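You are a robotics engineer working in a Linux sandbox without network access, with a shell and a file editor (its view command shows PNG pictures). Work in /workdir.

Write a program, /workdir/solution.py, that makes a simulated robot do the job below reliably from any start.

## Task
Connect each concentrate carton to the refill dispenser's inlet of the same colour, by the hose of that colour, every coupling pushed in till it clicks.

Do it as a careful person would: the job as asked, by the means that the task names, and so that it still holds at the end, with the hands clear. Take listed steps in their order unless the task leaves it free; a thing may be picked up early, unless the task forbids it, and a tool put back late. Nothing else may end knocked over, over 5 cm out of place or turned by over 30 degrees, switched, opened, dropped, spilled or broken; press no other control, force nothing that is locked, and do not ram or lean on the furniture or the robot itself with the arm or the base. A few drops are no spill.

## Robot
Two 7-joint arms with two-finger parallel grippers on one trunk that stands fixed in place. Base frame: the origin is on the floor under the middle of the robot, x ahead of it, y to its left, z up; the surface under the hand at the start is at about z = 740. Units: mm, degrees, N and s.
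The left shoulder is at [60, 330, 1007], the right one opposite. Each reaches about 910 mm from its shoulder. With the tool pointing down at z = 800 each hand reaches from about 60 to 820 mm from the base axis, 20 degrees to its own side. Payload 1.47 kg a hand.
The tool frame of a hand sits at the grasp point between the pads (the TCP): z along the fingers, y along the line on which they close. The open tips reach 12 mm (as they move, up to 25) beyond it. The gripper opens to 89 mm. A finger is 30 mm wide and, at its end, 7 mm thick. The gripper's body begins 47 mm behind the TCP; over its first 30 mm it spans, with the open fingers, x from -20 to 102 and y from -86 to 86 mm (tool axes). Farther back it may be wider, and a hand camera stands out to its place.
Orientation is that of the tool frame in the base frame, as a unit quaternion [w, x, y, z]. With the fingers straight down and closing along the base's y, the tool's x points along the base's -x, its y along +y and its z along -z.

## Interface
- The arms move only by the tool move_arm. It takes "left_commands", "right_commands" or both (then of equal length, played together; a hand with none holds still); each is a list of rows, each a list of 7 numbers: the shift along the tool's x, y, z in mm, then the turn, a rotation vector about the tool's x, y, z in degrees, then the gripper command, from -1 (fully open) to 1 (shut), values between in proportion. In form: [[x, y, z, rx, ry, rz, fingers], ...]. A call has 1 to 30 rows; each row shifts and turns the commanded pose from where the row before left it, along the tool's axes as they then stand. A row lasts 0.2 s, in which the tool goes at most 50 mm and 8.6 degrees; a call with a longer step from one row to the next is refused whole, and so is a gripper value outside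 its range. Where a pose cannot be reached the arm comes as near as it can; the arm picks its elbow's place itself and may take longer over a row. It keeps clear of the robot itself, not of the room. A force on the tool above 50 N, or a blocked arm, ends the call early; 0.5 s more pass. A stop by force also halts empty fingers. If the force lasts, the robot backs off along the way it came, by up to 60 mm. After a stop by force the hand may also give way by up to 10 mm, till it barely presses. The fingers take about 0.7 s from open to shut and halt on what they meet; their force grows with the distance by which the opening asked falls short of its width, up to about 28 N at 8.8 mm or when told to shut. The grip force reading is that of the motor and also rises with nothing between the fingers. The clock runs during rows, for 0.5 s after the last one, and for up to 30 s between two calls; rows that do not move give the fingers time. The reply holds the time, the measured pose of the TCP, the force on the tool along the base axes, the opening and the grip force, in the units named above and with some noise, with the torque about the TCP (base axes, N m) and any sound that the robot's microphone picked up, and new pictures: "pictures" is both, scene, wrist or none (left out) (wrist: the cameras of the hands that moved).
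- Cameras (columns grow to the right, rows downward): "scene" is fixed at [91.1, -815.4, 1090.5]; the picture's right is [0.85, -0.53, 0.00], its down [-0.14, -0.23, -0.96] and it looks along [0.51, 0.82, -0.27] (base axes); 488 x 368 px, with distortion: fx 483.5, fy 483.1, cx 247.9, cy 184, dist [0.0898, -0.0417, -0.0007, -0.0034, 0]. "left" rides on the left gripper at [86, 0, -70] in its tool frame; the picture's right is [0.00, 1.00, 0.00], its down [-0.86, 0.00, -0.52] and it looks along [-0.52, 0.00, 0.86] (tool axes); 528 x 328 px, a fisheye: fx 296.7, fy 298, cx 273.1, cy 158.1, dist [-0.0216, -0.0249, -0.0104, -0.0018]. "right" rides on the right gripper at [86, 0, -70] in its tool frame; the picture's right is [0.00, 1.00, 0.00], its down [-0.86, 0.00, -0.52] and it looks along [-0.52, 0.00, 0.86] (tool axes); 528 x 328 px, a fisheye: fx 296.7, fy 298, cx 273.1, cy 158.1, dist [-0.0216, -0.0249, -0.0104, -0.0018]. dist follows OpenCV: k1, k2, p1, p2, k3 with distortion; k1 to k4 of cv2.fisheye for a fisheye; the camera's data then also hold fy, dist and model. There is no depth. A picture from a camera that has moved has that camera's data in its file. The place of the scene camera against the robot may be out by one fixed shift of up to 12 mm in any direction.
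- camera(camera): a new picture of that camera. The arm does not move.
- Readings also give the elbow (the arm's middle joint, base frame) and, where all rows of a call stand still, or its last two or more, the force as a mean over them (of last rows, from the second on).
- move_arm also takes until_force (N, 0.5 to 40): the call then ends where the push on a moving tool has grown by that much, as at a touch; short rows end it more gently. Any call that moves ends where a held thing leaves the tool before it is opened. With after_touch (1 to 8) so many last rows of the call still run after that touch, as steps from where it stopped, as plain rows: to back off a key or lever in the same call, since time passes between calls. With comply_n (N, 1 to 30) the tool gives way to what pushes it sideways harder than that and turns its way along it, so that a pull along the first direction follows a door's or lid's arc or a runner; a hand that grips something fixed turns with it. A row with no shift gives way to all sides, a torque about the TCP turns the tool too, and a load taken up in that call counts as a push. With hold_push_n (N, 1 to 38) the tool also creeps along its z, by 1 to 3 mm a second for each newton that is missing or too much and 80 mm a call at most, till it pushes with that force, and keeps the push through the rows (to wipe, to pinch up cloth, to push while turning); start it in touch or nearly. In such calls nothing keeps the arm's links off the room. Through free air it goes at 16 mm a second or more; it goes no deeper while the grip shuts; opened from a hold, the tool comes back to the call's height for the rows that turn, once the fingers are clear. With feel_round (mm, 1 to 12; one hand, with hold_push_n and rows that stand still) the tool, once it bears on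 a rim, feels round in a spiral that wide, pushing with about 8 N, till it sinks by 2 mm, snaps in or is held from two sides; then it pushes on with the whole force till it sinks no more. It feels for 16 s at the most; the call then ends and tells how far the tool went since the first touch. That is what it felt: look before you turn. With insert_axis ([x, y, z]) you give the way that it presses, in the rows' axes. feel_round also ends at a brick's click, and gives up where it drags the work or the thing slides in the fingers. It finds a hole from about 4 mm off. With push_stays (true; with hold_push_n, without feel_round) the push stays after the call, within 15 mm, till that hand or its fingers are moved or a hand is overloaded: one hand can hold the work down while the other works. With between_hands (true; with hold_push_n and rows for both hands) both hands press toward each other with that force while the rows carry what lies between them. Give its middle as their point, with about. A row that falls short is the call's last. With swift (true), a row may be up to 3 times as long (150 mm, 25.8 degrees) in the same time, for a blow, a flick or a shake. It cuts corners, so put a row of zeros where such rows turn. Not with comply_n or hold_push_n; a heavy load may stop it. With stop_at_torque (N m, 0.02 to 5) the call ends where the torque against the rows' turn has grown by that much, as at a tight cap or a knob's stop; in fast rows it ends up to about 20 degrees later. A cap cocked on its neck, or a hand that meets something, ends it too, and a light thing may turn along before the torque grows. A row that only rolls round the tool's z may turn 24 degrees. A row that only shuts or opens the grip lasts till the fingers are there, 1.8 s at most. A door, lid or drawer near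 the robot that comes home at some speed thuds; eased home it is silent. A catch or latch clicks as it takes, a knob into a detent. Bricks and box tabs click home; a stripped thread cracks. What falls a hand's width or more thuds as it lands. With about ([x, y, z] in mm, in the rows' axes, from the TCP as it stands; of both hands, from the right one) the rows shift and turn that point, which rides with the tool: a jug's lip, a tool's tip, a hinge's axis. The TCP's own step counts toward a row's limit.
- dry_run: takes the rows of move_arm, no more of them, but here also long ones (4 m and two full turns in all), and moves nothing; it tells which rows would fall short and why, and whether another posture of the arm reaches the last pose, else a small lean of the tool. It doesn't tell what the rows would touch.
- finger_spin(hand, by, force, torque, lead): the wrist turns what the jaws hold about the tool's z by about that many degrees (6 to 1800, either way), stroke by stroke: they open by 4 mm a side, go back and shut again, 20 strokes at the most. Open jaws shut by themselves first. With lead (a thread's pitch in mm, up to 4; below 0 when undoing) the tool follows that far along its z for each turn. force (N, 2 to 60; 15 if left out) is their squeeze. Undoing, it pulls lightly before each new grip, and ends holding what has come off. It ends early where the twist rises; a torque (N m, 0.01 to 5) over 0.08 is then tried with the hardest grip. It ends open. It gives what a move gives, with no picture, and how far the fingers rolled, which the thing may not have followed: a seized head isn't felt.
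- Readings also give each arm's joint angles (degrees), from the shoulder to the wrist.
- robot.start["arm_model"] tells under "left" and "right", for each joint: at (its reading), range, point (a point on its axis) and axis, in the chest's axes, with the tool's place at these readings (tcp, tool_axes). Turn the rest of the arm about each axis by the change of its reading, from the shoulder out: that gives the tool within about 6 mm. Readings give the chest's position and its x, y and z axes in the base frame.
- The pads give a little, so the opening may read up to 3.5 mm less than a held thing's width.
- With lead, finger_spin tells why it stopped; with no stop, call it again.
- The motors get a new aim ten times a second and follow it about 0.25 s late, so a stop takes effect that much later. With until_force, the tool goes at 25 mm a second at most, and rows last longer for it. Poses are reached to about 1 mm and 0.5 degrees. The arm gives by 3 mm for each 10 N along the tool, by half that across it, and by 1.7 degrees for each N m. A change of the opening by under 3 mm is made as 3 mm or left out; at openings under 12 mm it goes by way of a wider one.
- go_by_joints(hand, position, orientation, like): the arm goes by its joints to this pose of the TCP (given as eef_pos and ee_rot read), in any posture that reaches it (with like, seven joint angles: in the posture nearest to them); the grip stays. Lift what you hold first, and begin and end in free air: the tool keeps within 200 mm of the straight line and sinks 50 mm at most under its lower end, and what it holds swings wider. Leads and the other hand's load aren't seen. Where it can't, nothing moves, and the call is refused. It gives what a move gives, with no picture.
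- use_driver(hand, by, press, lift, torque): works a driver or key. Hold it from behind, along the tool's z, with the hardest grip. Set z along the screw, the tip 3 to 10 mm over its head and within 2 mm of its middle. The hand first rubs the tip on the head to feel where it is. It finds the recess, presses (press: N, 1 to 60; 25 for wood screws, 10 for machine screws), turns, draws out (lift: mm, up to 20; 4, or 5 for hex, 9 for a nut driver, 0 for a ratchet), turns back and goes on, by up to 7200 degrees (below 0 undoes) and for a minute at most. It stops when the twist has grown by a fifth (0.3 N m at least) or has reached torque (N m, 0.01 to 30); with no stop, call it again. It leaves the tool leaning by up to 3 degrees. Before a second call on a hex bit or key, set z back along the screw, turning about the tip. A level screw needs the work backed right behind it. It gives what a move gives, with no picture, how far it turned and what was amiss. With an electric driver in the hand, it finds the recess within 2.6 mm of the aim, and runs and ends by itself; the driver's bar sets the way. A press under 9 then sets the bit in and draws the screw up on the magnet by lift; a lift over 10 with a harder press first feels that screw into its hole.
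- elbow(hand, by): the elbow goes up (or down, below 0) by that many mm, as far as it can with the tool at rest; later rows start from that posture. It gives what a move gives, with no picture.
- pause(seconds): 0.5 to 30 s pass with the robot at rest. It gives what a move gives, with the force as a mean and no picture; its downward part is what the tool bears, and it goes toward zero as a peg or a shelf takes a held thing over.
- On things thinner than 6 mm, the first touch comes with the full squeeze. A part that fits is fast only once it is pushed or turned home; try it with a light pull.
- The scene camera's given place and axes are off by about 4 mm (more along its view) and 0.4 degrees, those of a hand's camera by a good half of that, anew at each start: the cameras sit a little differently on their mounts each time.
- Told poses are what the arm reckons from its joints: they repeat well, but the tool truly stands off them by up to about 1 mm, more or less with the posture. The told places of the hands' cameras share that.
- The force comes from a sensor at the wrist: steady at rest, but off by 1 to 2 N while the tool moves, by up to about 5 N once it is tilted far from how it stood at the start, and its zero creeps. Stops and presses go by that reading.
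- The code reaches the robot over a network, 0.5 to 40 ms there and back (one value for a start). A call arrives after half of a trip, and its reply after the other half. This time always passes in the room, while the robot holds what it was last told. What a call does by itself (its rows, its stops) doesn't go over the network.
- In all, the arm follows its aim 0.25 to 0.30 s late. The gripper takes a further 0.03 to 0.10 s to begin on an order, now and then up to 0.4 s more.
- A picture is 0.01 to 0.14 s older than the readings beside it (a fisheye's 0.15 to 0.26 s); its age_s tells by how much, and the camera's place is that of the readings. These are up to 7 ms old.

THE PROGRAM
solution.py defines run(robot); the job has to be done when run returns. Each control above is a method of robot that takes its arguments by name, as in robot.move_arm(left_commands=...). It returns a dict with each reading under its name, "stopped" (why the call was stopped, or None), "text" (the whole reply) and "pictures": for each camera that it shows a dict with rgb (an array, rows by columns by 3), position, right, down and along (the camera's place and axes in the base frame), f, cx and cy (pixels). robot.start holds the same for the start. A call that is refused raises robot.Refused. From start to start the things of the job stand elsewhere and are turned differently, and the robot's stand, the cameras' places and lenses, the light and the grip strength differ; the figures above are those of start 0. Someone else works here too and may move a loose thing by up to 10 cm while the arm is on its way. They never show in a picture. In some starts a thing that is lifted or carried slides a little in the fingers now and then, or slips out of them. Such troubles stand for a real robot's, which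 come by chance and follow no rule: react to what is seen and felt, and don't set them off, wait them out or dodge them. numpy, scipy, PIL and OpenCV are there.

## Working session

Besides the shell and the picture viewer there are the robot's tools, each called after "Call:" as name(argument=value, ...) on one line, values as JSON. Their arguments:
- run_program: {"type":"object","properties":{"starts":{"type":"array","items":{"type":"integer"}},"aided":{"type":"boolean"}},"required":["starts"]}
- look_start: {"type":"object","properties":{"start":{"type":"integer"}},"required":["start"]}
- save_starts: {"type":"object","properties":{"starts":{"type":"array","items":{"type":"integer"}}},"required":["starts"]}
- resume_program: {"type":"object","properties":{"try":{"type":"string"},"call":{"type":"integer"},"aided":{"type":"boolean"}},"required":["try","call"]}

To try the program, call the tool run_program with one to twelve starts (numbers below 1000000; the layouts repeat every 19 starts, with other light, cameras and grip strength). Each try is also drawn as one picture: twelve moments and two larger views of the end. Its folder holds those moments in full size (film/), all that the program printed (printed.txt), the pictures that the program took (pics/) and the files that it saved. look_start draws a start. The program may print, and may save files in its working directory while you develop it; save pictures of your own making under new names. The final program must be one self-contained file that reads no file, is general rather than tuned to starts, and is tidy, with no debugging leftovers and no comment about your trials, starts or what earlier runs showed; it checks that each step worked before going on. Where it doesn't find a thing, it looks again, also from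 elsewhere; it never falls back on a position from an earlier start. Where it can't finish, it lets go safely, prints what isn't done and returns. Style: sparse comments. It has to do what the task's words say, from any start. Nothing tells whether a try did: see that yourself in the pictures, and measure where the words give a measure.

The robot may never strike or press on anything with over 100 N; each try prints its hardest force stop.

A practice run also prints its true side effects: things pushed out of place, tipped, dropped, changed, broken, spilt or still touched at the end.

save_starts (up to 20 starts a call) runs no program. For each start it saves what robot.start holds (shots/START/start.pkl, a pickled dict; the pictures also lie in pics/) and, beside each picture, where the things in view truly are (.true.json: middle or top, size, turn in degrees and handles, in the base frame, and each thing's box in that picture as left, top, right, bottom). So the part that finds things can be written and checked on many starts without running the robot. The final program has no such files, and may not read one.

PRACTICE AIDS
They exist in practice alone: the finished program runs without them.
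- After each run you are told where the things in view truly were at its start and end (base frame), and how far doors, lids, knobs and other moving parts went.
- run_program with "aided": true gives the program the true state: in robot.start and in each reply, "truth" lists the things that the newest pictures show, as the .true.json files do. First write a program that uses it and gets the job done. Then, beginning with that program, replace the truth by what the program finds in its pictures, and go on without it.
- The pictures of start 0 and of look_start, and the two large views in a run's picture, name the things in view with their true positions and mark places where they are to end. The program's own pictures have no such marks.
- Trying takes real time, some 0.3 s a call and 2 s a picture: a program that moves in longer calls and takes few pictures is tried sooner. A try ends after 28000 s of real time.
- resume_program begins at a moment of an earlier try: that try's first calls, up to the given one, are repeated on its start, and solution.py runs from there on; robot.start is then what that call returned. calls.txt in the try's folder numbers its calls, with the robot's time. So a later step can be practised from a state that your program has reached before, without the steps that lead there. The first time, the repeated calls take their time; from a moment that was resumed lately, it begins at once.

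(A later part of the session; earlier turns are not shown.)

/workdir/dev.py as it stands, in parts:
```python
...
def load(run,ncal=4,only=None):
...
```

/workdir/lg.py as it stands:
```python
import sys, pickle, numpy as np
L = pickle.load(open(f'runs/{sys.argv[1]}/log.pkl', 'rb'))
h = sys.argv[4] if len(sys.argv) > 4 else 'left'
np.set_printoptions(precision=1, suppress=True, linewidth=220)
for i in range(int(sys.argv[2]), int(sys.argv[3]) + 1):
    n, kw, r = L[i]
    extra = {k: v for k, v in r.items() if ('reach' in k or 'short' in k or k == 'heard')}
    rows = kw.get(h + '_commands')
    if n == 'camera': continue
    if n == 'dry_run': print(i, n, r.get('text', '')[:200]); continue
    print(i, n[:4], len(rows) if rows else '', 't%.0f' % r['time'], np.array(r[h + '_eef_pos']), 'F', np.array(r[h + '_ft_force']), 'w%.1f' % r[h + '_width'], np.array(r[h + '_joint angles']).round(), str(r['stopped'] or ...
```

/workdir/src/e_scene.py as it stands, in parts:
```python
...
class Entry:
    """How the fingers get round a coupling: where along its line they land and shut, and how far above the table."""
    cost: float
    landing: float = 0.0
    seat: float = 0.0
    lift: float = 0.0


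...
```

```bash
cd /workdir; cat > br.py <<'EOF'
"""brief notes: br.py run [first_survey last_survey] [-v]"""
import sys, re
v = '-v' in sys.argv; args = [a for a in sys.argv[1:] if a != '-v']
lo, hi = (int(args[1]), int(args[2])) if len(args) > 1 else (0, 99)
n = -1; out = []
for l in open(f'runs/{args[0]}/notes.txt'):
    l = l.rstrip()
    if l.startswith('survey'): n += 1
    if not lo <= max(n, 0) <= hi: continue
    l = re.sub(r'\s+', ' ', l).replace('[ ', '[')
    if l.startswith('survey'): out.append('\n#%d ' % n + (re.sub(r'/1\.0|/30', '', l[7:]) if v else l.split()[1]))
    elif l.startswith('plan'): out.append('\n   ' + l[5:]) if v else None
    elif l.startswith('--'): out.append(('\n   ' if v else ' ') + re.sub(r'\.\d*', '', l[3:]))
    elif l.startswith(' socket'):
        m = re.findall(r'-?\d+\.\d*', l)
        if 'None' in l or abs(float(m[0]) - float(m[3])) > 5 or abs(float(m[1]) - float(m[4])) > 5 or abs(float(m[6])) > 2.5: out.append(' {' + l[1:] + '}')
    elif l.startswith(' coupling'):
        m = [float(x) for x in re.findall(r'-?\d+\.\d*', l)]
        if m[-1] < 0.7 or abs(m[4]) > 8 or abs(m[5]) > 10 or m[2] > 753: out.append(' {' + l[1:] + '}')
    elif l.startswith(' entry'): out.append(' e' + l[7:]) if not l.startswith(' entry 0.0') else None
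    elif l.startswith(' carried'):
        m = [float(x) for x in re.findall(r'-?\d+\.\d*', l)]
        if sum(x * x for x in m) > 2: out.append(' F' + l[9:])
    elif l.startswith(' in hand'):
        m = [float(x) for x in re.findall(r'-?\d+\.\d*', l)]
        if abs(m[-2]) > 1.5 or abs(m[-1]) > 7: out.append(' {' + l[1:] + '}')
    elif l.startswith(' heard'): out.append(' ' + ' '.join(l.split()[k] for k in (1, 3, 5, 7)))
    elif l.startswith('sockets'): pass
    else: out.append(' <' + re.sub(r'\.\d*', '', l.strip().replace('stopped in row', 'r').replace('the force on the tool changed by as mu', 'touch'))[:120] + '>')
print(''.join(out))
EOF
python br.py 015_start4 -v
```

```text
#0 16 pi(81,-101,1)7/0.9 pi(93,-131,3)-32/0.9 pu(106,92,0)38 pu(65,34,0)38 bl(143,190,0)-31 bl(101,257,1)-29 gr(131,-382,1)-30 gr(110,-305,0)-32 ye(119,-225,1)20/0.9 ye(108,-265,3)-11/0.8
   13.4 pu2>-65 pu1~172 ye2~-413 bl2~97 pu1>232 ye1~-353 pi1>52 pi2>-26 gr1>-107 bl2>-146 ye1>-185 bl1>142 gr2>-266 ye2>-353 | ye1/gr1 ye1/gr2 ye2/gr1 ye2/gr2 | pi1:1.7 pi2:1.8 gr1:0.8 ye2:0.5
   17 right purple [581 34 750 ] 39 plug [635 -65 780] <stop 32 ('right', ([574, 28, 808]), ([0 , -0, 0])) r 7 (right hand): the held thing left the tool; the comma> <FAILED carry>
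#1 43 pi(81,-101,0)7/0.9 pi(92,-129,3)-30/0.8 pu(106,92,0)38 pu(68,42,1)42 bl(143,190,0)-31 bl(101,258,1)-30 gr(132,-380,2)-30 gr(110,-304,1)-32 ye(120,-225,3)20/0.9 ye(109,-264,3)-10/0.9
   14.3 pu2~7 ye1>-185 pu2>-64 pu1~172 ye2~-413 bl2~97 pu1>232 pi1>52 pi2>-26 gr1>-107 bl2>-146 gr2>-266 ye2>-353 bl1>142 | ye1/gr1 ye1/gr2 ye2/gr1 ye2/gr2 | pi1:1.8 pi2:2.1 gr1:0.8 ye2:0.6
   44 left purple [578 42 750] 43 park [552 7 749]
#2 68 pi(99,-100,1)7/0.8 pi(118,-121,2)-24/0.7 pu(137,74,1)30 pu(91,8,1)21 bl(143,190,0)-31 bl(101,258,0)-30 gr(132,-381,2)-30 gr(110,-304,1)-32 ye(120,-225,3)20/0.9 ye(109,-264,3)-10/0.9
   19.1 pu2>-64 ye1>-185 pu1~172 ye2~-413 bl2~97 pu1>232 pi1>52 pi2>-26 gr1>-107 bl2>-146 gr2>-266 ye2>-353 bl1>142 | pi2/pu2 pu1/pi2 pu2/pi2 ye1/gr1 ye1/gr2 ye2/gr1 ye2/gr2 | pi1:1.9 pi2:2.3 gr1:0.8 ye2:0.6
   69 right purple [555 8 750] 21 plug [638 -64 780] snap 25 4.2 14.4
#3 120 pi(70,-141,3)-22/0.9 pi(89,-109,0)14/0.8 pu(108,99,0)40 bl(143,190,0)-31 bl(101,258,0)-30 gr(132,-381,2)-30 gr(110,-304,1)-32 ye(120,-225,3)19/0.9 ye(108,-264,3)-10/0.9
   17.5 pu1~172 pi1>52 bl2~97 pu1>232 pi2>-26 ye1>-185 ye2~-413 gr1>-107 gr2>-266 ye2>-353 bl2>-146 bl1>142 | pi2/pu2 pu1/pi2 ye1/gr1 ye1/gr2 ye2/gr1 ye2/gr2 | pi1:1.9 pi2:1.1 gr1:0.8 ye2:0.6
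   121 left purple [538 99 749] 40 park [552 172 749]
#4 144 pi(87,-107,1)-19/0.8 pi(104,-127,3)-48/0.8 pu(94,216,2)52 bl(142,190,0)-31 bl(101,257,1)-30 gr(132,-381,2)-30 gr(110,-304,1)-33/0.9 ye(120,-225,3)20/0.9 ye(109,-264,3)-10/0.9
   14.2 pu1~172 bl2~97 pu1>232 pi1>52 ye1>-185 pi2>-26 ye2~-413 gr1>-107 gr2>-266 bl2>-146 bl1>142 ye2>-353 | pu1/bl2 ye1/gr1 ye1/gr2 ye2/gr1 ye2/gr2 | pi1:2.2 pi2:2.3 gr1:0.8 ye2:0.6
   145 left purple [552 216 751] 53 park [552 172 749]
#5 168 pi(90,-106,1)-20/0.8 pi(105,-128,3)-49/0.8 pu(77,205,0)51 bl(142,190,0)-31 bl(100,259,1)-28 gr(132,-381,2)-30 gr(110,-304,1)-32/0.9 ye(120,-225,3)19/0.9 ye(109,-264,3)-10/0.9
   11.6 ye1>-185 pi1>52 pi2>-26 bl2>-146 pu1>232 ye2~-413 bl1>142 gr1>-107 gr2>-266 ye2>-353 | ye1/gr1 ye1/gr2 ye2/gr1 ye2/gr2 | pi1:2.2 pi2:2.2 gr1:0.8 ye2:0.6
   170 right yellow [526 -225 752] 20 plug [638 -185 780] e0.3 0.0 0.0 0.0 <stop 181 ('right', ([516, -228, 775]), ([-0, -0, 3])) r 17 (right hand): touch> snap 35 5.6 17.8
#6 227 pi(90,-106,2)-20/0.8 pi(105,-128,3)-49/0.8 pu(77,205,0)51 bl(142,190,0)-30 bl(100,259,1)-29 gr(132,-380,2)-41 gr(89,-300,2)-45 ye(87,-264,3)-26/0.9
   10.2 bl2~112 pi1>52 pi2>-26 gr1>-107 bl2>-146 ye2~-323 gr2>-266 pu1>232 ye2>-353 bl1>142 | gr1/ye2 gr2/ye2 ye1/gr1 | pi1:2.2 pi2:2.2 gr1:1.6 ye2:1.8
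   228 left blue [504 190 749] -31 park [552 112 749] F[0.6 -0.4 -1.9]
#7 251 pi(90,-106,2)-20/0.8 pi(105,-128,2)-49/0.8 pu(77,205,0)51 bl(84,257,1)13 bl(95,108,2)-5 gr(89,-300,1)-45 gr(132,-380,3)-41 ye(87,-264,3)-26/0.9
   9.3 pu1>232 pi1>52 pi2>-26 gr1>-107 ye2~-323 gr2>-266 bl2>-146 ye2>-353 bl1>142 | bl2/pu1 gr1/ye2 gr2/ye2 ye1/gr1 | pi1:2.2 pi2:2.2 gr1:1.6 ye2:1.9
   252 left purple [569 205 749] 51 plug [635 232 780] snap 23 2.1 13.5
#8 300 pi(123,-105,2)-69/0.7 pi(96,-102,3)-35/0.8 bl(57,147,2)-2 bl(85,257,1)13 gr(133,-380,3)-41 gr(90,-300,2)-45 ye(89,-264,3)-27/0.9/22
   13.7 pi1>52 pi2>-26 gr1>-107 bl2>-146 ye2~-322 gr2>-266 ye2>-353 bl1>142 | gr1/ye2 ye1/gr1 ye2/gr1 | pi1:1.7 pi2:2.5 gr1:1.6 ye2:1.8
   301 left pink [551 -102 752 ] -36 plug [635 52 780] e3.0 20.0 0.0 5.0 snap 22 4.4 15.4
#9 353 pi(17,18,27)-25 bl(85,257,1)13 bl(61,151,2)-2 gr(134,-380,3)-41 gr(90,-300,2)-45/0.9 ye(89,-264,3)-26/0.9
   tug 354 left pink [630 18 776] [557 46 792] [-67 -18 0 ]
#10 367 pi(66,71,0)12/0.9 bl(59,153,1)0 bl(84,258,0)12 gr(134,-380,3)-41 gr(90,-300,2)-45/0.9 ye(88,-264,3)-26/0.9
   14.2 bl2>-146 bl1>142 gr1>-107 ye2~-322 gr2>-266 ye2>-353 pi2>-26 | pu2/pi2 gr1/ye2 gr2/ye2 ye1/gr1 ye2/gr1 | pi2:1.0 gr1:1.6 ye2:1.8
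   369 right blue [588 153 750] 0 plug [635 -146 780] <no click: push 14 depth 0 touch -0 [-14 -0 4]> <stop 406 ('right', ([617, -144, 804]), ([-7, -0, 1])) r 5 (right hand): it sank and bears again, or is held fro> <felt [6 -0 3] None> snap 30 6.8 13.5
#11 430 pi(63,90,0)19 bl(102,158,0)51 gr(135,-380,3)-42 gr(90,-300,2)-45 ye(89,-264,3)-27/0.9
   9.9 pi2>-26 bl1>142 gr1>-107 ye2~-322 gr2>-266 ye2>-353 | pu1/bl1 pu2/pi2 pu2/bl1 bl1/pi1 bl1/pi2 bl2/pi1 bl2/pi2 gr1/ye2 gr2/ye2 ye1/gr1 ye2/gr1 | gr1:1.6 ye2:2.0
   431 right pink [585 90 749] 19 plug [635 -26 780] <stop 438 ('right', ([587, 91, 904 ]), ([-0, -0, -0])) out of reach> snap 24 4.1 15.1
#12 483 bl(97,132,0)59 gr(135,-380,2)-41 gr(91,-300,1)-45 ye(89,-264,3)-27/0.9
   5.6 bl1>142 gr1>-107 ye2~-322 gr2>-266 ye2>-353 | pu2/bl1 gr1/ye2 gr2/ye2 ye1/gr1 ye2/gr1 | gr1:1.7 ye2:2.1
   484 left blue [551 132 748] 59 plug [635 142 780] snap 26 4.1 15.2
#13 535 gr(135,-380,2)-41 gr(91,-300,2)-45/0.9 ye(89,-264,3)-27/0.9
   7.1 gr1>-107 ye2~-322 gr2>-266 ye2>-353 | gr1/ye2 gr2/ye2 ye1/gr1 ye2/gr1 | gr1:1.7 ye2:1.9
   536 right green [558 -300 751] -45 plug [638 -107 780] e2.9 20.0 0.0 0.0 {in hand [-0.2 -0. 0.5] -5.25 5.0}
#14 606 gr(149,-320,2)-62 gr(58,-262,1)-60/0.9 ye(55,-233,5)-46/0.9
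   8.2 gr2~-337 ye2~-413 gr1>-104 gr2>-266 ye2>-353 | ye1/gr1 ye1/gr2 ye2/gr1 ye2/gr2 | gr1:3.6 ye2:3.6
   607 right green [500 -320 751] -62 park [554 -337 749 ]
#15 631 gr(107,-381,3)-52 gr(25,-267,1)-37/0.9 ye(35,-239,5)-21
   tug 632 right green [624 -267 750] [571 -222 766] [-70 0 0] <stop 634 ('right', ([572, -222, 774]), ([-1, -1, 2])) r 14 (right hand): touch>
#16 646 gr(120,-340,2)-57 gr(86,-301,1)-72/0.9 ye(80,-254,4)-55/0.9
   8.6 gr1>-104 ye2~-413 gr2>-266 ye2>-353 | gr1/ye2 ye1/gr1 ye1/gr2 ye2/gr1 | ye2:2.2
   647 right green [562 -301 750] -72 plug [638 -104 781] e0.5 10.0 0.0 0.0 snap 27 3.8 13.8
#17 700 gr(102,-242,5)-71/0.9 ye(24,-118,2)-30/0.6
   tug 701 right yellow [625 -118 751] [515 -49 771] [-60 35 0 ] <stop 705 ('right', ([463, -20, 777]), ([1, -0, -0])) r 15 (right hand): touch> <seat doubtful pink [647 54 779] 0 0> <seat doubtful pink [649 -25 780] 0 0> <seat doubtful purple [648 234 779 ] -3e-05 0> <seat doubtful purple [649 -65 781 ] 0 0> <seat doubtful blue [646 144 780] 0 0> <seat doubtful blue [649 -144 780] 0 0> <seat doubtful green [650 -104 780] 0 0> <seat doubtful yellow [649 -184 779] 0 0>
#18 715 gr(151,-170,34)16/0.9 ye(193,-163,0)44/0.9
   12.6 gr2~-247 ye2>-353 gr2>-266 | ye1/gr2 ye2/gr2 | ye2:2.0
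   716 right green [498 -170 783] 17 park [554 -247 749 ] {coupling [499.3 -169.9 784.1] ypr [18.8 10.1 4.5] 0.76} <stop 726 ('right', ([484, -175, 803 ]), ([0, -1, -0])) r 2 (right hand): touchc> <stop 728 ('right', ([484, -175, 803 ]), ([-0, -1, -0])) r 2 (right hand): touchc> <stop 730 ('right', ([484, -175, 803]), ([-1, -1, -0])) r 2 (right hand): touchc> <stop 732 ('right', ([485, -175, 803]), ([-1, -2 , -0])) r 2 (right hand): touchc> <FAILED carry> <stop 734 ('right', ([485, -174, 803]), ([-1, -1, -4])) r 2 (right hand): touchc> <stop 735 ('right', ([485, -174, 803]), ([-2, -2, 0])) r 2 (right hand): touchc> <stop 736 ('right', ([485, -174, 803]), ([-1 , -1, -0])) r 2 (right hand): touchc> <seat doubtful pink [649 -25 780] 0 0> <seat doubtful purple [648 234 779 ] -2e-05 0> <seat doubtful purple [649 -65 781 ] 0 0> <seat doubtful blue [646 144 780] 0 0> <seat doubtful blue [649 -144 780] 0 0> <seat doubtful green [650 -104 780] 0 0> <seat doubtful yellow [649 -184 779] 0 0>
#19 746 gr(151,-170,35)18/0.9 ye(194,-163,1)44/0.9
   13.6 gr2~-277 ye2>-353 gr2>-266 | ye1/gr2 ye2/gr2 | ye2:2.0
   747 right green [497 -170 784] 19 park [554 -277 749 ] {coupling [499.8 -171.5 784.1] ypr [17.5 10.1 -3.5] 0.73} <stop 759 ('right', ([484, -175, 801]), ([-1 , 0, -0])) r 2 (right hand): touchc> <stop 761 ('right', ([484, -175, 801]), ([-0, 0, -0])) r 2 (right hand): touchc> <stop 763 ('right', ([484, -175, 801]), ([-0, -0, -0])) r 2 (right hand): touchc> <stop 765 ('right', ([484, -175, 801]), ([-0, -0, -0])) r 2 (right hand): touchc> <FAILED carry> <stop 767 ('right', ([487, -175 , 803]), ([-3, -1, 1])) r 2 (right hand): touchc> <stop 768 ('right', ([487, -175 , 804]), ([-1, -0, 0 ])) r 2 (right hand): touchc> <stop 769 ('right', ([487, -175 , 804 ]), ([-0, -0, 0])) r 2 (right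 hand): touchc> <seat doubtful pink [649 -25 780] 0 0> <seat doubtful purple [648 234 779 ] -6e-05 0> <seat doubtful purple [649 -65 781 ] 0 0> <seat doubtful blue [646 144 780] 0 0> <seat doubtful blue [649 -144 780] 0 0> <seat doubtful green [650 -104 780] 0 0> <seat doubtful yellow [649 -184 779] 0 0>
#20 778 gr(151,-171,36)18/0.9 ye(194,-163,1)45/0.9
   14.5 gr2~-307 ye2>-353 gr2>-266 | ye1/gr2 ye2/gr2 | ye2:2.0
   779 right green [497 -171 785] 18 park [554 -307 749 ] {coupling [498.5 -171.5 785.5] ypr [19.9 8.9 4.2] 0.77} <stop 789 ('right', ([484, -177, 803]), ([-2, -2, -0])) r 2 (right hand): touchc> <stop 791 ('right', ([484, -177, 803]), ([-1 , -1, -0])) r 2 (right hand): touchc> <stop 793 ('right', ([484, -177, 803]), ([-2, -2 , -0])) r 2 (right hand): touchc> <stop 795 ('right', ([484, -177, 803]), ([-1, -0, -0])) r 2 (right hand): touchc> <FAILED carry> <stop 797 ('right', ([486, -176, 804]), ([-3, -1, -1])) r 2 (right hand): touchc> <stop 798 ('right', ([486, -176, 804]), ([-2, -0, -0])) r 2 (right hand): touchc> <stop 799 ('right', ([486, -176, 804]), ([-1, -0, -0])) r 3 (right hand): touchc> <seat doubtful pink [649 -25 780] 0 0> <seat doubtful purple [648 234 779 ] -7e-05 0> <seat doubtful purple [649 -65 781 ] 0 0> <seat doubtful blue [646 144 780] 0 0> <seat doubtful blue [649 -144 780] 0 0> <seat doubtful green [650 -104 780] 0 0> <seat doubtful yellow [649 -184 779] 0 0>
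#21 809 gr(151,-172,36)18/0.9 ye(194,-162,1)45/0.9
   14.6 gr2~-247 ye2>-353 gr2>-266 | ye1/gr2 ye2/gr2 | ye2:2.0
   810 right green [497 -172 785] 19 park [554 -247 749 ] {coupling [499.3 -171.6 784.6] ypr [20.8 7.7 4.5] 0.76} <stop 819 ('right', ([484, -178, 803]), ([-3, -1, -0])) r 2 (right hand): touchc> <stop 821 ('right', ([484, -178, 803]), ([-3, -1, -0])) r 2 (right hand): touchc> <stop 823 ('right', ([485 , -178, 803]), ([-4, -3, -0])) r 2 (right hand): touchc> <stop 825 ('right', ([485, -178, 803]), ([-4, -4 , -0])) r 2 (right hand): touchc> <FAILED carry> <stop 828 ('right', ([487, -176, 804]), ([-7, -6 , -0])) r 2 (right hand): touchc> <stop 829 ('right', ([487, -176, 804]), ([-7, -5, -1])) r 2 (right hand): touchc> <seat doubtful pink [649 -25 780] 0 0> <seat doubtful purple [648 234 779 ] 7e-07 0> <seat doubtful purple [649 -65 781 ] 0 0> <seat doubtful blue [646 144 780] 0 0> <seat doubtful blue [649 -144 780] 0 0> <seat doubtful green [650 -104 780] 0 0> <seat doubtful yellow [649 -184 779] 0 0>
#22 839 gr(151,-173,36)19/0.9 ye(194,-162,1)45/0.9
   12.5 gr2~-337 gr2>-266 ye2>-353 | gr2/ye1 ye2/gr2 | ye2:2.0
   840 right green [497 -173 785] 19 park [554 -337 749 ] {coupling [498.5 -172.6 785. ] ypr [21.3 8.5 1.8] 0.78} <stop 849 ('right', ([484, -178, 804 ]), ([0, -1, -0])) r 2 (right hand): touchc> <stop 851 ('right', ([484, -178, 803]), ([2, -1, -0])) r 2 (right hand): touchc> <stop 853 ('right', ([484, -178, 803]), ([1 , -2, -0])) r 2 (right hand): touchc> <stop 855 ('right', ([484, -178, 803]), ([-0, -2, -0])) r 2 (right hand): touchc> <FAILED carry> <stop 858 ('right', ([487, -177, 805]), ([-4, -3, -0])) r 2 (right hand): touchc> <stop 859 ('right', ([487, -177, 805]), ([-2, -4, -0])) r 2 (right hand): touchc> <seat doubtful pink [649 -25 780] 0 0> <seat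 doubtful purple [648 234 779 ] -0 0> <seat doubtful purple [649 -65 781 ] 0 0> <seat doubtful blue [646 144 780] 0 0> <seat doubtful blue [649 -144 780] 0 0> <seat doubtful green [650 -104 780] 0 0> <seat doubtful yellow [649 -184 779] 0 0>
#23 869 gr(151,-173,35)19/0.9 ye(194,-163,1)45/0.9
   12.7 gr2~-277 ye2>-353 gr2>-266 | gr2/ye1 ye2/gr2 | ye2:1.8
   870 right green [497 -173 784] 20 park [554 -277 749 ] {coupling [498.8 -173.7 785. ] ypr [20.8 8.4 5.1] 0.77} <stop 880 ('right', ([484, -178, 803]), ([-0, -0, -1])) r 2 (right hand): touchc> <stop 882 ('right', ([484, -179 , 803]), ([-1, -1, -0])) r 2 (right hand): touchc> <stop 884 ('right', ([484, -179, 803]), ([-1 , -0, -0])) r 2 (right hand): touchc> <stop 886 ('right', ([484, -179, 803]), ([0 , 0, -9])) r 2 (right hand): touchc> <FAILED carry> <stop 888 ('right', ([485, -178, 803]), ([-0, -1, -7])) r 1 (right hand): touchc> <stop 889 ('right', ([485, -179 , 804]), ([-3, -3, -1])) r 3 (right hand): touchc> <stop 890 ('right', ([485, -178, 804]), ([-1, -0, -2])) r 2 (right hand): touchc> <seat doubtful pink [649 -25 780] 0 0> <seat doubtful purple [648 234 779 ] 2e-06 0> <seat doubtful purple [649 -65 781 ] 0 0> <seat doubtful blue [646 144 780] 0 0> <seat doubtful blue [649 -144 780] 0 0> <seat doubtful green [650 -104 780] 0 0> <seat doubtful yellow [649 -184 779] 0 0>
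#24 900 gr(151,-174,35)19/0.9 ye(194,-163,1)46/0.9
   16.6 gr2~-367 gr2>-266 ye2>-353 | ye1/gr2 ye2/gr2 | ye2:1.3
   901 right green [497 -174 784] 19 park [554 -367 749 ] {coupling [499.3 -173.7 784.4] ypr [22. 7.7 1.8] 0.76} <stop 911 ('right', ([485, -179, 803]), ([-0, 0, -0])) r 2 (right hand): touchc> <stop 913 ('right', ([485, -179, 803]), ([-2, -0, -0])) r 2 (right hand): touchc> <stop 915 ('right', ([485, -179, 803 ]), ([-1, -0, -0])) r 2 (right hand): touchc> <stop 917 ('right', ([485, -179, 803]), ([-0, -2, -11 ])) r 2 (right hand): touchc> <FAILED carry> <stop 919 ('right', ([486 , -179, 803]), ([-3 , -3, -4])) r 1 (right hand): touchc> <stop 920 ('right', ([486, -179, 803]), ([-3, -3, -1])) r 2 (right hand): touchc> <stop 921 ('right', ([486, -179, 804]), ([-3, -3, -1])) r 2 (right hand): touchc> <seat doubtful pink [649 -25 780] 0 0> <seat doubtful purple [648 234 779 ] -0 0> <seat doubtful purple [649 -65 781 ] 0 0> <seat doubtful blue [646 144 780] 0 0> <seat doubtful blue [649 -144 780] 0 0> <seat doubtful green [650 -104 780] 0 0> <seat doubtful yellow [649 -184 779] 0 0>
#25 931 gr(151,-175,35)19/0.9 ye(193,-163,1)46/0.9
   12.8 gr2~-217 ye2>-353 gr2>-266 | gr2/ye1 ye2/gr2 | ye2:1.1
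   932 right green [497 -175 784] 20 park [554 -217 749 ] {coupling [498.7 -174.5 785.2] ypr [22.6 8.3 2.5] 0.77} <stop 941 ('right', ([485, -180, 804]), ([-0, -0, -0])) r 2 (right hand): touchc> <stop 943 ('right', ([485, -180, 803]), ([-0, -1, -0])) r 2 (right hand): touchc> <stop 945 ('right', ([485, -180, 804]), ([0, -2, -7])) r 2 (right hand): touchc> <stop 949 ('right', ([486, -181 , 824]), ([-3, -2, -12])) r 5 (right hand): touchc> <stop 951 ('right', ([485, -180, 822]), ([-4, -2, -11])) r 4 (right hand): touchc> <stop 953 ('right', ([486, -180, 818]), ([-2, -1, -12])) r 4 (right hand): touchc> <stop 955 ('right', ([487, -180, 816]), ([-3, -1, -11])) r 4 (right hand): touchc> <FAILED carry> <stop 958 ('right', ([485, -178, 809]), ([-8, -5, -1])) r 3 (right hand): touchc> <stop 959 ('right', ([485, -178, 809]), ([-8, -5, -2 ])) r 2 (right hand): touchc> <seat doubtful pink [649 -25 780] 0 0> <seat doubtful purple [648 234 779 ] 4e-05 0> <seat doubtful purple [649 -65 781 ] 0 0> <seat doubtful blue [646 144 780] 0 0> <seat doubtful blue [649 -144 780] 0 0> <seat doubtful green [650 -104 780] 0 0> <seat doubtful yellow [649 -184 779] 0 0>
#26 968 gr(153,-176,35)18/0.9 ye(190,-165,0)43/0.9
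   14.8 gr2~-307 ye2>-353 gr2>-266 | ye1/gr2 ye2/gr2 | ye2:2.2
   969 right green [495 -176 784] 18 park [554 -307 749 ] {coupling [496.5 -176.3 785.7] ypr [19.5 7.5 4. ] 0.78} <stop 978 ('right', ([482, -181, 804]), ([-0, -0, -0])) r 2 (right hand): touchc> <stop 980 ('right', ([482, -181, 804]), ([0, 0 , -4 ])) r 2 (right hand): touchc> <stop 982 ('right', ([482, -181, 804]), ([0, 0, -9])) r 2 (right hand): touchc> <stop 984 ('right', ([481, -180, 814]), ([-0, -0, 1])) r 2 (right hand): the held thing left the tool; the comma> <stop 985 ('right', ([481 , -180, 814]), ([-1, -1 , 0])) r 1 (right hand): the held thing left the tool; the comma> <FAILED carry> <seat doubtful pink [649 -25 780] 0 0> <seat doubtful purple [648 234 779 ] -1e-05 0> <seat doubtful purple [649 -65 781 ] 0 0> <seat doubtful blue [646 144 780] 0 0> <seat doubtful blue [649 -144 780] 0 0> <seat doubtful green [650 -104 780] 0 0> <seat doubtful yellow [649 -184 779] 0 0>
#27 995 gr(152,-175,33)20/0.8 ye(191,-165,1)42/0.9
   15.6 gr2~-247 ye2>-353 gr2>-266 | ye1/gr2 ye2/gr2 | ye2:2.0
   996 right green [496 -175 782] 20 park [554 -247 749 ] {coupling [497.9 -175.1 784.2] ypr [22.9 8.8 -0.4] 0.76} <stop 1008 ('right', ([484, -185, 822]), ([-0, -1, -13])) r 5 (right hand): touchc> <stop 1010 ('right', ([485, -185, 820]), ([-2, -2, -12])) r 5 (right hand): touchc> <stop 1012 ('right', ([485 , -186, 818]), ([-4, -1, -11])) r 5 (right hand): touchc> <stop 1014 ('right', ([486, -188, 815]), ([0, -2, -13])) r 5 (right hand): touchc> <FAILED carry> <stop 1017 ('right', ([484, -179 , 809]), ([-5, -3, -3])) r 3 (right hand): touchc> <stop 1018 ('right', ([484, -179 , 809]), ([-5, -3, -2])) r 2 (right hand): touchc> <seat doubtful pink [649 -25 780] 0 0> <seat doubtful purple [648 234 779 ] 2e-05 0> <seat doubtful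 purple [649 -65 781 ] 0 0> <seat doubtful blue [646 144 780] 0 0> <seat doubtful blue [649 -144 780] 0 0> <seat doubtful green [650 -104 780] 0 0> <seat doubtful yellow [649 -184 779] 0 0>
#28 1027 gr(155,-176,36)18/0.9 ye(189,-171,2)41/0.8
   7.7 gr2~-187 gr2>-266 ye2>-353 | ye2/gr2 | ye2:2.3
   1028 right green [494 -176 785] 19 park [554 -187 749 ] {coupling [495.8 -176.8 785. ] ypr [19.7 5.9 4.1] 0.77} <stop 1040 ('right', ([495, -179, 822]), ([4, 2, -15])) r 7 (right hand): touchc> <stop 1042 ('right', ([497, -177, 817]), ([3, 2, -15])) r 5 (right hand): touchc> <stop 1044 ('right', ([499, -176, 813]), ([5, 3, -16 ])) r 5 (right hand): touchc> <stop 1046 ('right', ([500, -176, 810]), ([3, 1, -14])) r 5 (right hand): touchc> <FAILED carry> <stop 1048 ('right', ([494, -177, 808]), ([-7, -3, -3])) r 3 (right hand): touchc> <stop 1049 ('right', ([494 , -177, 808]), ([-5 , -2, -0])) r 2 (right hand): touchc> <stop 1050 ('right', ([493, -177, 808]), ([-5, -2, -0])) r 2 (right hand): touchc> <seat doubtful pink [649 -25 780] 0 0> <seat doubtful purple [648 234 779 ] 1e-05 0> <seat doubtful purple [649 -65 781 ] 0 0> <seat doubtful blue [646 144 780] 0 0> <seat doubtful blue [649 -144 780] 0 0> <seat doubtful green [650 -104 780] 0 0> <seat doubtful yellow [649 -184 779] 0 0>
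#29 1059 gr(118,-304,1)12/0.9 ye(126,-251,34)12/0.7
   4.9 gr2~-337 ye2~-382 gr2>-266 ye2>-353 | ye2/gr2 |
   1061 right green [530 -304 750] 13 park [554 -337 749 ] <seat doubtful pink [649 -25 780] 0 0> <seat doubtful purple [648 234 779 ] 2e-05 0> <seat doubtful purple [649 -65 781 ] 0 0> <seat doubtful blue [646 144 780] 0 0> <seat doubtful blue [649 -144 780] 0 0> <seat doubtful green [650 -104 780] 0 0> <seat doubtful yellow [649 -184 779] 0 0>
#30 1085 gr(146,-175,35)18/0.9 ye(186,-172,1)42/0.8
   26.3 gr2~-337 gr2>-266 ye2>-353 | ye1/gr2 ye2/gr2 | gr2:2.4 ye2:3.6
   1086 right green [503 -175 784] 18 park [554 -337 749 ] {coupling [504.8 -175.9 784.7] ypr [18.8 7.9 6.3] 0.77} e4.9 -70.0 0.0 0.0 <stop 1093 ('right', ([450, -193, 802]), ([-1 , 0, 0])) r 23 (right hand): touch> <stop 1094 ('right', ([456, -192, 803]), ([-0, -0, -1])) r 5 (right hand): touchc> <FAILED pick> <seat doubtful pink [649 -25 780] 0 0> <seat doubtful purple [648 234 779 ] 1e-05 0> <seat doubtful purple [649 -65 781 ] 0 0> <seat doubtful blue [646 144 780] 0 0> <seat doubtful blue [649 -144 780] 0 0> <seat doubtful green [650 -104 780] 0 0> <seat doubtful yellow [649 -184 779] 0 0>
#31 1103 gr(145,-176,35)18/0.9 ye(186,-172,1)42/0.8
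   26.4 gr2~-337 gr2>-266 ye2>-353 | ye1/gr2 ye2/gr2 | gr2:2.7 ye2:3.6
   1105 right green [503 -176 784 ] 18 park [554 -337 749 ] {coupling [504.5 -174.5 783.4] ypr [20.5 9.3 8.5] 0.75} e4.2 20.0 0.0 0.0 <stop 1112 ('right', ([497, -177, 859]), ([-4, -2 , 3])) r 5 (right hand): touchc> <FAILED pick> <seat doubtful pink [649 -25 780] 0 0> <seat doubtful purple [648 234 779 ] 1e-05 0> <seat doubtful purple [649 -65 781 ] 0 0> <seat doubtful blue [646 144 780] 0 0> <seat doubtful blue [649 -144 780] 0 0> <seat doubtful green [650 -104 780] 0 0> <seat doubtful yellow [649 -184 779] 0 0>
#32 1121 gr(145,-176,35)18/0.9 ye(186,-172,2)42/0.8
   28.8 gr2~-337 gr2>-266 ye2>-353 | ye1/gr2 ye2/gr2 | gr2:4.9 ye2:3.6
   tug 1122 right green [503 -176 784] [386 -284 778] [-70 0 0] <stop 1126 ('right', ([380, -283, 784]), ([2 , 0, 0])) r 5 (right hand): touchc> <seat doubtful pink [649 -25 780] 0 0> <seat doubtful purple [648 234 779 ] 3e-05 0> <seat doubtful purple [649 -65 781 ] 0 0> <seat doubtful blue [646 144 780] 0 0> <seat doubtful blue [649 -144 780] 0 0> <seat doubtful green [650 -104 780] 0 0> <seat doubtful yellow [649 -184 779] 0 0>
#33 1135 gr(145,-176,35)18/0.9 ye(181,-170,2)44/0.8
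   23.7 gr2~-337 gr2>-266 ye2>-353 | ye1/gr2 ye2/gr2 | ye2:3.6
   1136 right green [503 -176 784] 18 park [554 -337 749 ] {coupling [505.1 -176.2 784.1] ypr [19.9 9. 8.9] 0.76} e1.7 20.0 0.0 0.0 <stop 1143 ('right', ([497, -178, 860]), ([-2, -1, 0])) r 6 (right hand): touchc> <FAILED pick> <seat doubtful pink [649 -25 780] 0 0> <seat doubtful purple [648 234 779 ] 2e-05 0> <seat doubtful purple [649 -65 781 ] 0 0> <seat doubtful blue [646 144 780] 0 0> <seat doubtful blue [649 -144 780] 0 0> <seat doubtful green [650 -104 780] 0 0> <seat doubtful yellow [649 -184 779] 0 0>
#34 1152 gr(145,-176,34)18/0.8 ye(181,-169,1)45/0.8
   27.3 gr2~-337 gr2>-266 ye2>-353 | ye1/gr2 ye2/gr2 | gr2:3.6 ye2:3.6
   tug 1154 right green [503 -176 783] [389 -286 777] [-70 0 0] <stop 1158 ('right', ([386, -282, 785]), ([1, 1, -0])) r 5 (right hand): touchc> <seat doubtful pink [649 -25 780] 0 0> <seat doubtful purple [648 234 779 ] -4e-05 0> <seat doubtful purple [649 -65 781 ] 0 0> <seat doubtful blue [646 144 780] 0 0> <seat doubtful blue [649 -144 780] 0 0> <seat doubtful green [650 -104 780] 0 0> <seat doubtful yellow [649 -184 779] 0 0>
#35 1168 gr(105,-330,0)5/0.9 ye(179,-169,1)44/0.8
   15.7 gr2~83 ye2>-353 gr2>-266 | gr2/ye2 | ye2:1.9
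   1169 right green [543 -330 750 ] 6 park [554 83 749 ] <stop 1180 ('right', ([533, -290, 829]), ([-2, -2, -0])) r 13 (right hand): touch> <stop 1182 ('right', ([533, -289 , 829 ]), ([-0, -0, -1])) r 4 (right hand): touchc> <stop 1184 ('right', ([533, -288, 829]), ([-1 , -1, -1])) r 4 (right hand): touchc> <stop 1186 ('right', ([534, -287, 829]), ([-1, -0, -1])) r 5 (right hand): touchc> <FAILED carry> <seat doubtful pink [649 -25 780] 0 0> <seat doubtful purple [648 234 779 ] -6e-05 0> <seat doubtful purple [649 -65 781 ] 0 0> <seat doubtful blue [646 144 780] 0 0> <seat doubtful blue [649 -144 780] 0 0> <seat doubtful green [650 -104 780] 0 0> <seat doubtful yellow [649 -184 779] 0 0>
#36 1199 gr(144,-172,35)17/0.8 ye(182,-168,1)39/0.8
   14.1 gr2~-337 gr2>-266 ye2>-353 | gr2/ye1 ye2/gr2 | ye2:2.3
   1200 right green [504 -172 784] 18 park [554 -337 749 ] {coupling [506.2 -172.2 784.3] ypr [19.5 9.3 7.8] 0.76} <stop 1213 ('right', ([489, -200 , 821]), ([1, -4, -12 ])) r 9 (right hand): touchc> <stop 1215 ('right', ([489, -204 , 818]), ([-2, -2, -13])) r 6 (right hand): touchc> <stop 1217 ('right', ([490, -208 , 816]), ([-3, -2, -11])) r 6 (right hand): touchc> <stop 1219 ('right', ([490, -210, 813]), ([-3, -1, -12 ])) r 6 (right hand): touchc> <FAILED carry> <stop 1221 ('right', ([488, -203 , 809]), ([-1, 2, -11])) r 4 (right hand): touchc> <stop 1222 ('right', ([488, -202, 808]), ([-7, -4, -3])) r 2 (right hand): touchc> <stop 1223 ('right', ([488, -202, 808]), ([-7, -3, -2])) r 2 (right hand): touchc> <seat doubtful pink [643 28 779] -0 0> <seat doubtful pink [649 -25 780] 0 0> <seat doubtful purple [648 234 779 ] 5e-05 0> <seat doubtful purple [649 -65 781 ] 0 0> <seat doubtful blue [646 144 780] 0 0> <seat doubtful blue [649 -144 780] 0 0> <seat doubtful green [650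 -104 780] 0 0> <seat doubtful yellow [649 -184 779] 0 0>
#37 1233 gr(149,-195,35)22/0.8 ye(186,-181,0)43/0.9
   8.5 gr2~-111 gr2>-266 ye2>-353 | ye2/gr2 | ye2:1.0
   1234 right green [499 -195 784] 22 park [554 -111 749 ] {coupling [501.1 -196.2 785.5] ypr [22.5 8.3 8.3] 0.80} <stop 1245 ('right', ([489, -188, 822]), ([6, 2, -15])) r 6 (right hand): touchc> <stop 1247 ('right', ([504, -157, 817]), ([6, 3, -14])) r 11 (right hand): touch> F[-16.6 -5.7 -12.9] <stop 1252 ('right', ([545, -108, 814]), ([-1 , -0, -11])) r 5 (right hand): touchc> <stop 1253 ('right', ([543, -108, 809 ]), ([-5, -1, -8])) r 5 (right hand): touchc> <seat doubtful pink [640 19 779] 0 0> <seat doubtful pink [649 -25 780] 0 0> <seat doubtful purple [648 234 779 ] 4e-05 0> <seat doubtful purple [649 -65 781 ] 0 0> <seat doubtful blue [646 144 780] 0 0> <seat doubtful blue [649 -144 780] 0 0> <seat doubtful green [650 -104 780] 0 0> <seat doubtful yellow [649 -184 779] 0 0>
#38 1262 gr(102,-286,2)-25/0.9 ye(96,-188,33)-3/0.9
   18.1 gr2>-266 ye2>-353 | pi1/gr1 bl2/gr1 gr2/ye2 ye1/gr1 ye2/gr1 ye2/gr2 | ye2:0.6
   1263 right green [547 -286 751] -25 plug [635 -266 780] {socket green [647. -266. 780.] None} {socket green [646. -300. 780.] (([645.7, -300.9, 781. ]), (10.3), 1.0)} <stop 1277 ('right', ([627, -307, 817 ]), ([-1, -1, -1])) r 11 (right hand): touch> {socket green [646.9 -300.9 781. ] (([646.3, -300.8, 780.7]), (10.6), 1.0)} <stop 1287 ('right', ([628, -307, 818]), ([-2, -1, -0])) r 11 (right hand): touch> {socket green [647.2 -300.8 780.7] (([646.4, -300.5, 780.6]), (10.7), 1.0)} snap 24 3.0 14.6 <seat doubtful pink [649 -25 780] 0 0> <seat doubtful purple [648 234 779 ] 1e-05 0> <seat doubtful purple [649 -65 781 ] 0 0> <seat doubtful blue [646 144 780] 0 0> <seat doubtful blue [649 -144 780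] 0 0> <seat doubtful green [650 -104 780] 0 0> <seat doubtful green [646 -300 780] 0 0> <seat doubtful yellow [649 -184 779] 0 0>
#39 1342 ye(96,-187,32)-3/0.9
   11.5 ye2>-353 | gr1/ye2 | ye2:3.6
   tug 1343 right yellow [552 -187 781] [512 -184 801] [-49 -49 0 ] <stop 1347 ('right', ([512, -184, 805]), ([1, -0, -3])) r 3 (right hand): touchc> <cpu 249 calls 1351>
```

```bash
cd /workdir && python sv.py 015_start4 0 20
```

```text
40 (1435, 1539, 3)
```

View /workdir/v/s.png

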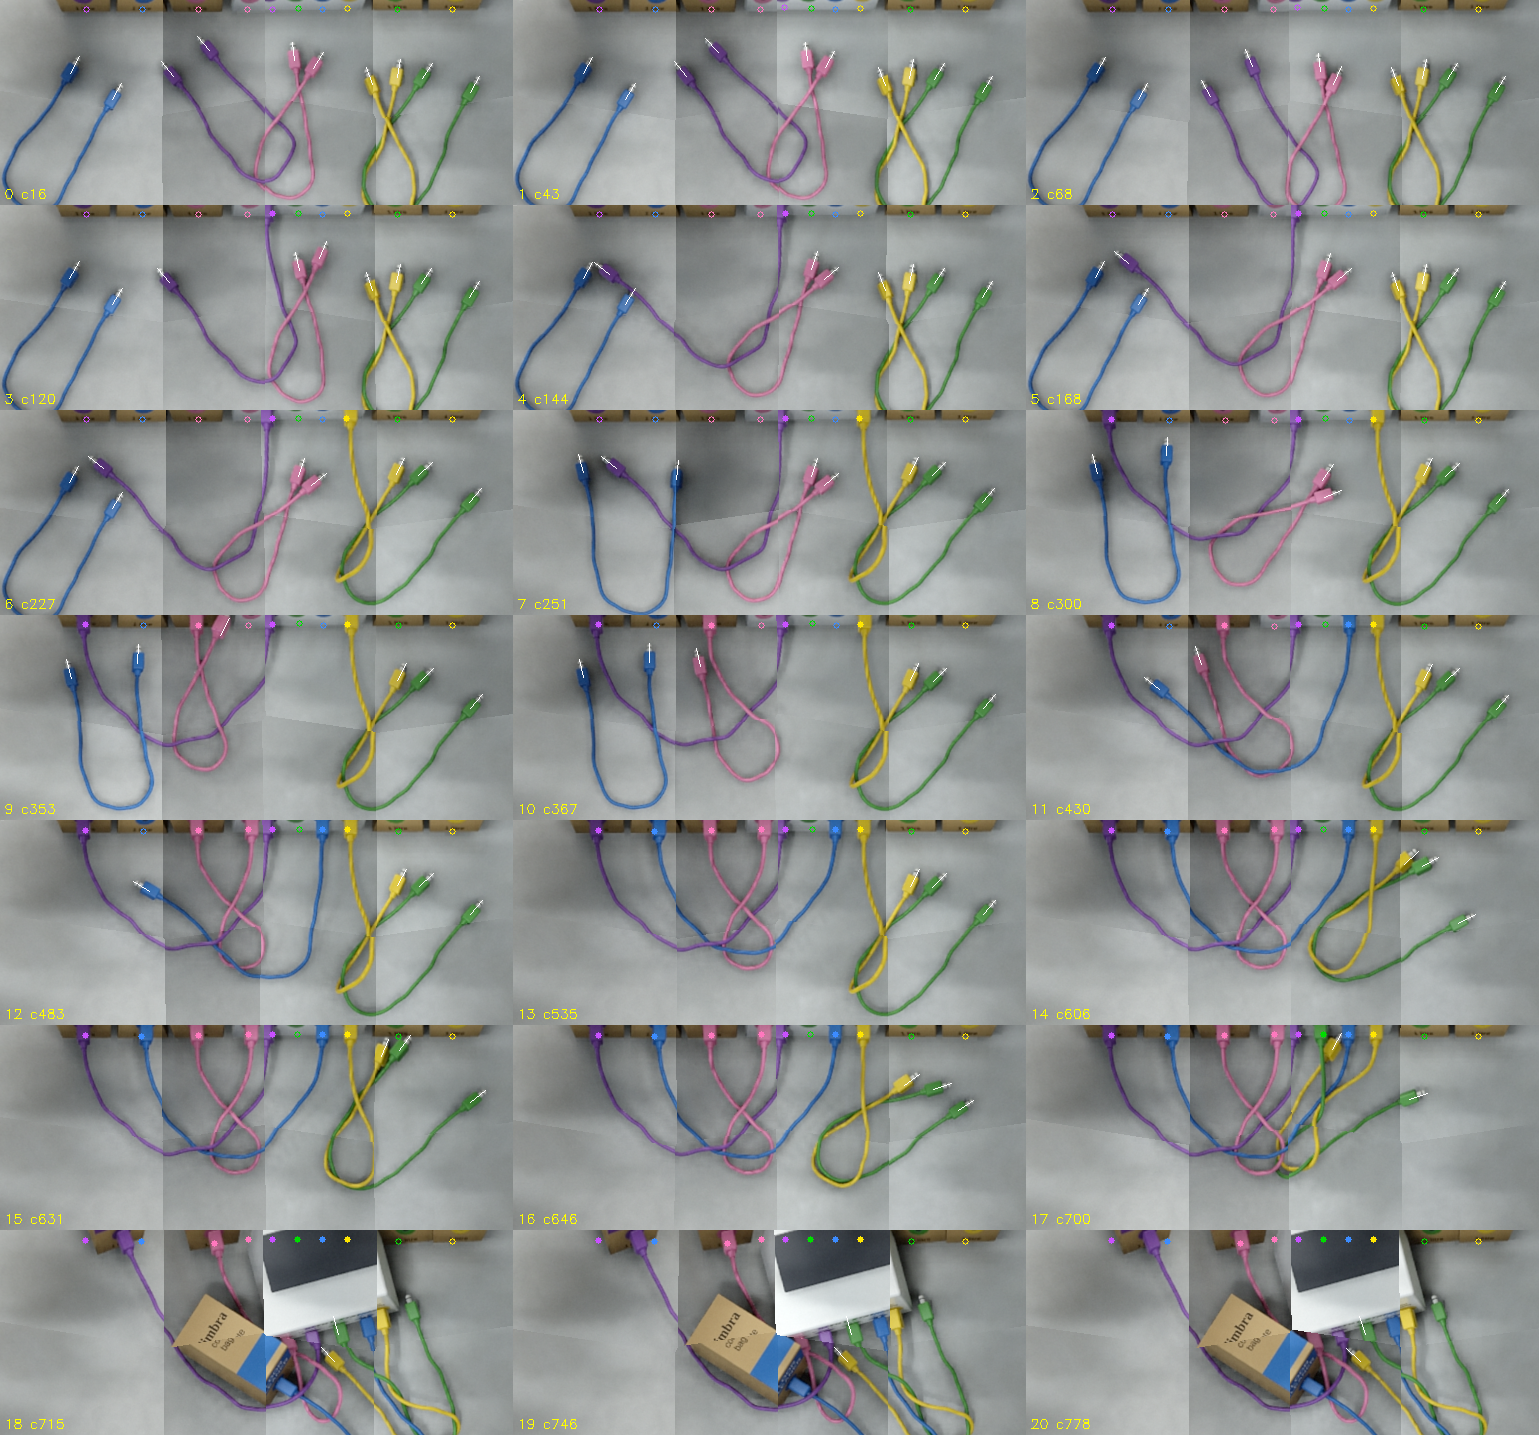

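```bash
cd /workdir && python lg.py 015_start4 700 711 right | cut -c1-150; python lg.py 015_start4 560 600 right | cut -c1-100 | awk 'NR%2==0'; python br.py 015_start5 | cut -c1-420; python - <<'EOF'
import pickle
L=pickle.load(open('/workdir/runs/015_start5/log.pkl','rb'))
for i,(n,k,r) in enumerate(L):
    if r.get('stopped') and 'changed by' not in r['stopped']: print(i,r['stopped'][:200])
EOF
```

```text
700 dry_run every row is in reach
701 move 15 t1401 [515.2 -48.7 841.7] F [-1.  -0.9 -0.4] w19.6 [ 160.  -37. -120.  109.  -39.   57.  -92.]  
702 move 14 t1404 [514.8 -50.8 772.5] F [ 0.  -1.7  0.9] w19.6 [ 164.  -44. -127.  111.  -46.   50.  -88.]  
703 move 3 t1406 [514.5 -50.5 772.3] F [-0.9 -0.7 -0.2] w5.2 [ 164.  -44. -127.  111.  -46.   50.  -88.]  
704 move 15 t1409 [463.1 -20.4 777.5] F [ 1.9 -0.9 -0.8] w5.2 [ 163.  -42. -122.  117.  -48.   50.  -80.] stopped in row 15 (right hand): the force on
705 move 3 t1411 [463.1 -20.1 777.5] F [ 2.3 -0.3  0. ] w25.6 [ 163.  -42. -122.  117.  -49.   50.  -79.]  
706 move 6 t1412 [464.7 -22.  835.7] F [ 6.1 -1.1 -3.2] w26.0 [ 158.  -36. -114.  116.  -42.   55.  -84.]  
707 move 3 t1414 [447.8 -26.8 943.9] F [ 12.3  -5.4 -15. ] w25.6 [144. -26. -97. 114. -30.  66. -89.]  
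708 move 10 t1417 [ 376.  -413.3 1036.8] F [-1.1 -1.2 -0.2] w88.3 [  68.  -65.  -49.  129.  -44.  101. -118.]  
709 go_b  t1419 [ 379.9 -420.  1030.3] F [-1.1 -0.9 -0.1] w88.3 [  49.  -48.  -46.  131.  -32.   87. -163.]  
710 move 15 t1423 [ 439.2 -329.1  989.7] F [-0.9 -1.  -0.5] w88.3 [  73.  -18.  -66.  118.  -13.   84. -167.]  
711 move 8 t1425 [ 549.8 -314.4  990.9] F [-1.2 -1.5 -0.3] w88.3 [ 120.  -25. -106.   99.  -22.   82. -161.]  
561 move 3 t1150 [ 610.3 -105.2  807.1] F [-1.2 -1.5 -0.4] w18.1 [ 154.  -49. -120.  104.  -62.   52
563 move 3 t1153 [ 615.  -105.1  807.1] F [-1.4 -0.9  0.1] w18.1 [ 154.  -49. -120.  103.  -62.   52
565 move 3 t1155 [ 619.8 -104.8  807.2] F [-1.7 -1.4 -0.1] w18.1 [ 155.  -50. -121.  102.  -62.   53
567 move 3 t1158 [ 620.4 -104.3  807.3] F [-11.2  -4.1   2.7] w18.1 [ 155.  -50. -120.  102.  -62.  
569 move 3 t1160 [ 620.5 -104.1  807.2] F [-18.9  -5.    4.6] w18.1 [ 155.  -50. -120.  101.  -62.  
571 move 3 t1162 [ 620.7 -103.9  807.2] F [-24.6  -5.3   5.2] w18.1 [ 155.  -51. -120.  101.  -61.  
573 move 3 t1164 [ 620.6 -103.8  806.8] F [-29.8  -6.1   5.2] w18.1 [ 156.  -51. -120.  100.  -62.  
575 move 3 t1167 [ 621.1 -103.7  806.4] F [-33.2  -5.1   3.8] w18.1 [ 156.  -51. -120.  100.  -61.  
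577 move 3 t1169 [ 621.5 -103.5  806. ] F [-36.7  -4.9   3.6] w18.1 [ 156.  -51. -120.  100.  -61.  
579 move 3 t1172 [ 622.2 -103.5  805.7] F [-38.8  -4.9   2.8] w18.1 [ 156.  -52. -120.   99.  -61.  
581 move 3 t1174 [ 622.7 -103.5  805.7] F [-38.7  -3.7   1.8] w18.1 [ 156.  -52. -120.   99.  -60.  
583 move 3 t1176 [ 624.7 -103.6  805.7] F [-39.1  -3.6   1.5] w18.1 [ 156.  -52. -120.   98.  -60.  
585 move 3 t1178 [ 626.1 -103.5  805.4] F [-38.4  -2.7  -0.2] w18.1 [ 156.  -52. -120.   98.  -60.  
587 move 3 t1181 [ 628.3 -103.5  805.1] F [-39.6  -2.8  -0.1] w18.1 [ 156.  -53. -120.   97.  -60.  
589 move 3 t1183 [ 629.9 -103.7  804.8] F [-39.2  -2.6   0.3] w18.1 [ 157.  -53. -121.   97.  -60.  
591 move 3 t1185 [ 629.7 -104.   804.6] F [-21.1   2.9  -6.1] w18.1 [ 156.  -52. -120.   98.  -61.  
593 move 3 t1188 [ 629.3 -104.7  805.4] F [-15.5   2.1  -4.2] w18.1 [ 156.  -52. -120.   99.  -62.  
595 move 2 t1191 [ 630.  -110.1  806.9] F [-0.2 -0.8  0. ] w26.0 [ 154.  -50. -121.  102.  -64.   52
597 move 3 t1194 [ 629.  -109.3  807. ] F [-1.3 -0.8 -0.5] w26.0 [ 154.  -50. -120.  102.  -64.   52
599 move 2 t1196 [ 595.3 -109.4  949.8] F [-0.6 -1.2 -0.5] w26.0 [ 142.  -36. -104.  104.  -49.   63

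#0 16 17 left blue [425 338 752] 28 park [456 274 749 ]
#1 40 41 left pink [437 0 747] -9 plug [539 76 780] snap 15 4.4 14.3
#2 87 88 left purple [501 204 751] -14 plug [536 337 780] snap 19 5.4 13.8
#3 136 137 right yellow [443 -145 751] -2 plug [533 -260 780] e1.2 0.0 0.0 0.0 <stop 158 ('right', ([431, -143, 774]), ([-0, -0, 1 ])) r 16 (right hand): the force on the tool passed its limit> snap 29 2.9 14.8
#4 197 198 right yellow [462 -61 750] 33 park [456 -152 749 ] {coupling [462.6 -61.5 751.3] ypr [35.1 -0.4 4.9] 0.69}
#5 221 222 left blue [454 278 749] 4 plug [539 -44 780] {in hand [0.3 -0. -0.4] -2.0 0.0} <no click: push 15 depth 0 touch 0 [-15 3 3]> <stop 266 ('left', ([517, -46, 804]), ([-7, 0, 0])) r 5 (left hand): it sank and bears again, or is held from> <felt [7 -1 4] None> <no click: push 0 depth 23 touch None [0 0 0]> snap 34 11.7 18.7
#6 336 tug 337 left pink [536 107 748] [457 120 766] [-70 0 0]
#7 350 352 right green [452 -110 749] -1 plug [539 -5 780] e0.1 0.0 0.0 0.0 snap 18 4.5 14.7
#8 402 403 right green [458 -226 748] -33 park [456 -198 749]
#9 426 427 right green [457 -210 748] -29 plug [539 -164 780] snap 18 4.7 14.2
#10 476 477 right yellow [525 -111 748] 18 plug [539 -86 780] snap 29 3.7 14.2
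#11 533 534 left blue [307 219 747] 90 plug [539 247 780] e0.1 0.0 0.0 0.0 snap 21 2.8 14.0
#12 585 586 left purple [504 158 749] -28 plug [539 37 780] e2.4 -15.0 -5.0 0.0 snap 20 4.0 14.0
#13 634 635 left pink [505 130 748] 5 plug [539 154 780] snap 19 4.3 14.7
#14 684 <cpu 105 calls 684>
157 stopped in row 16 (right hand): the force on the tool passed its limit at 70 N (the readings are from after the stop); the commanded pose is now the measured one
265 stopped in row 5 (left hand): it sank and bears again, or is held from two sides; the commanded pose is now the measured one
```

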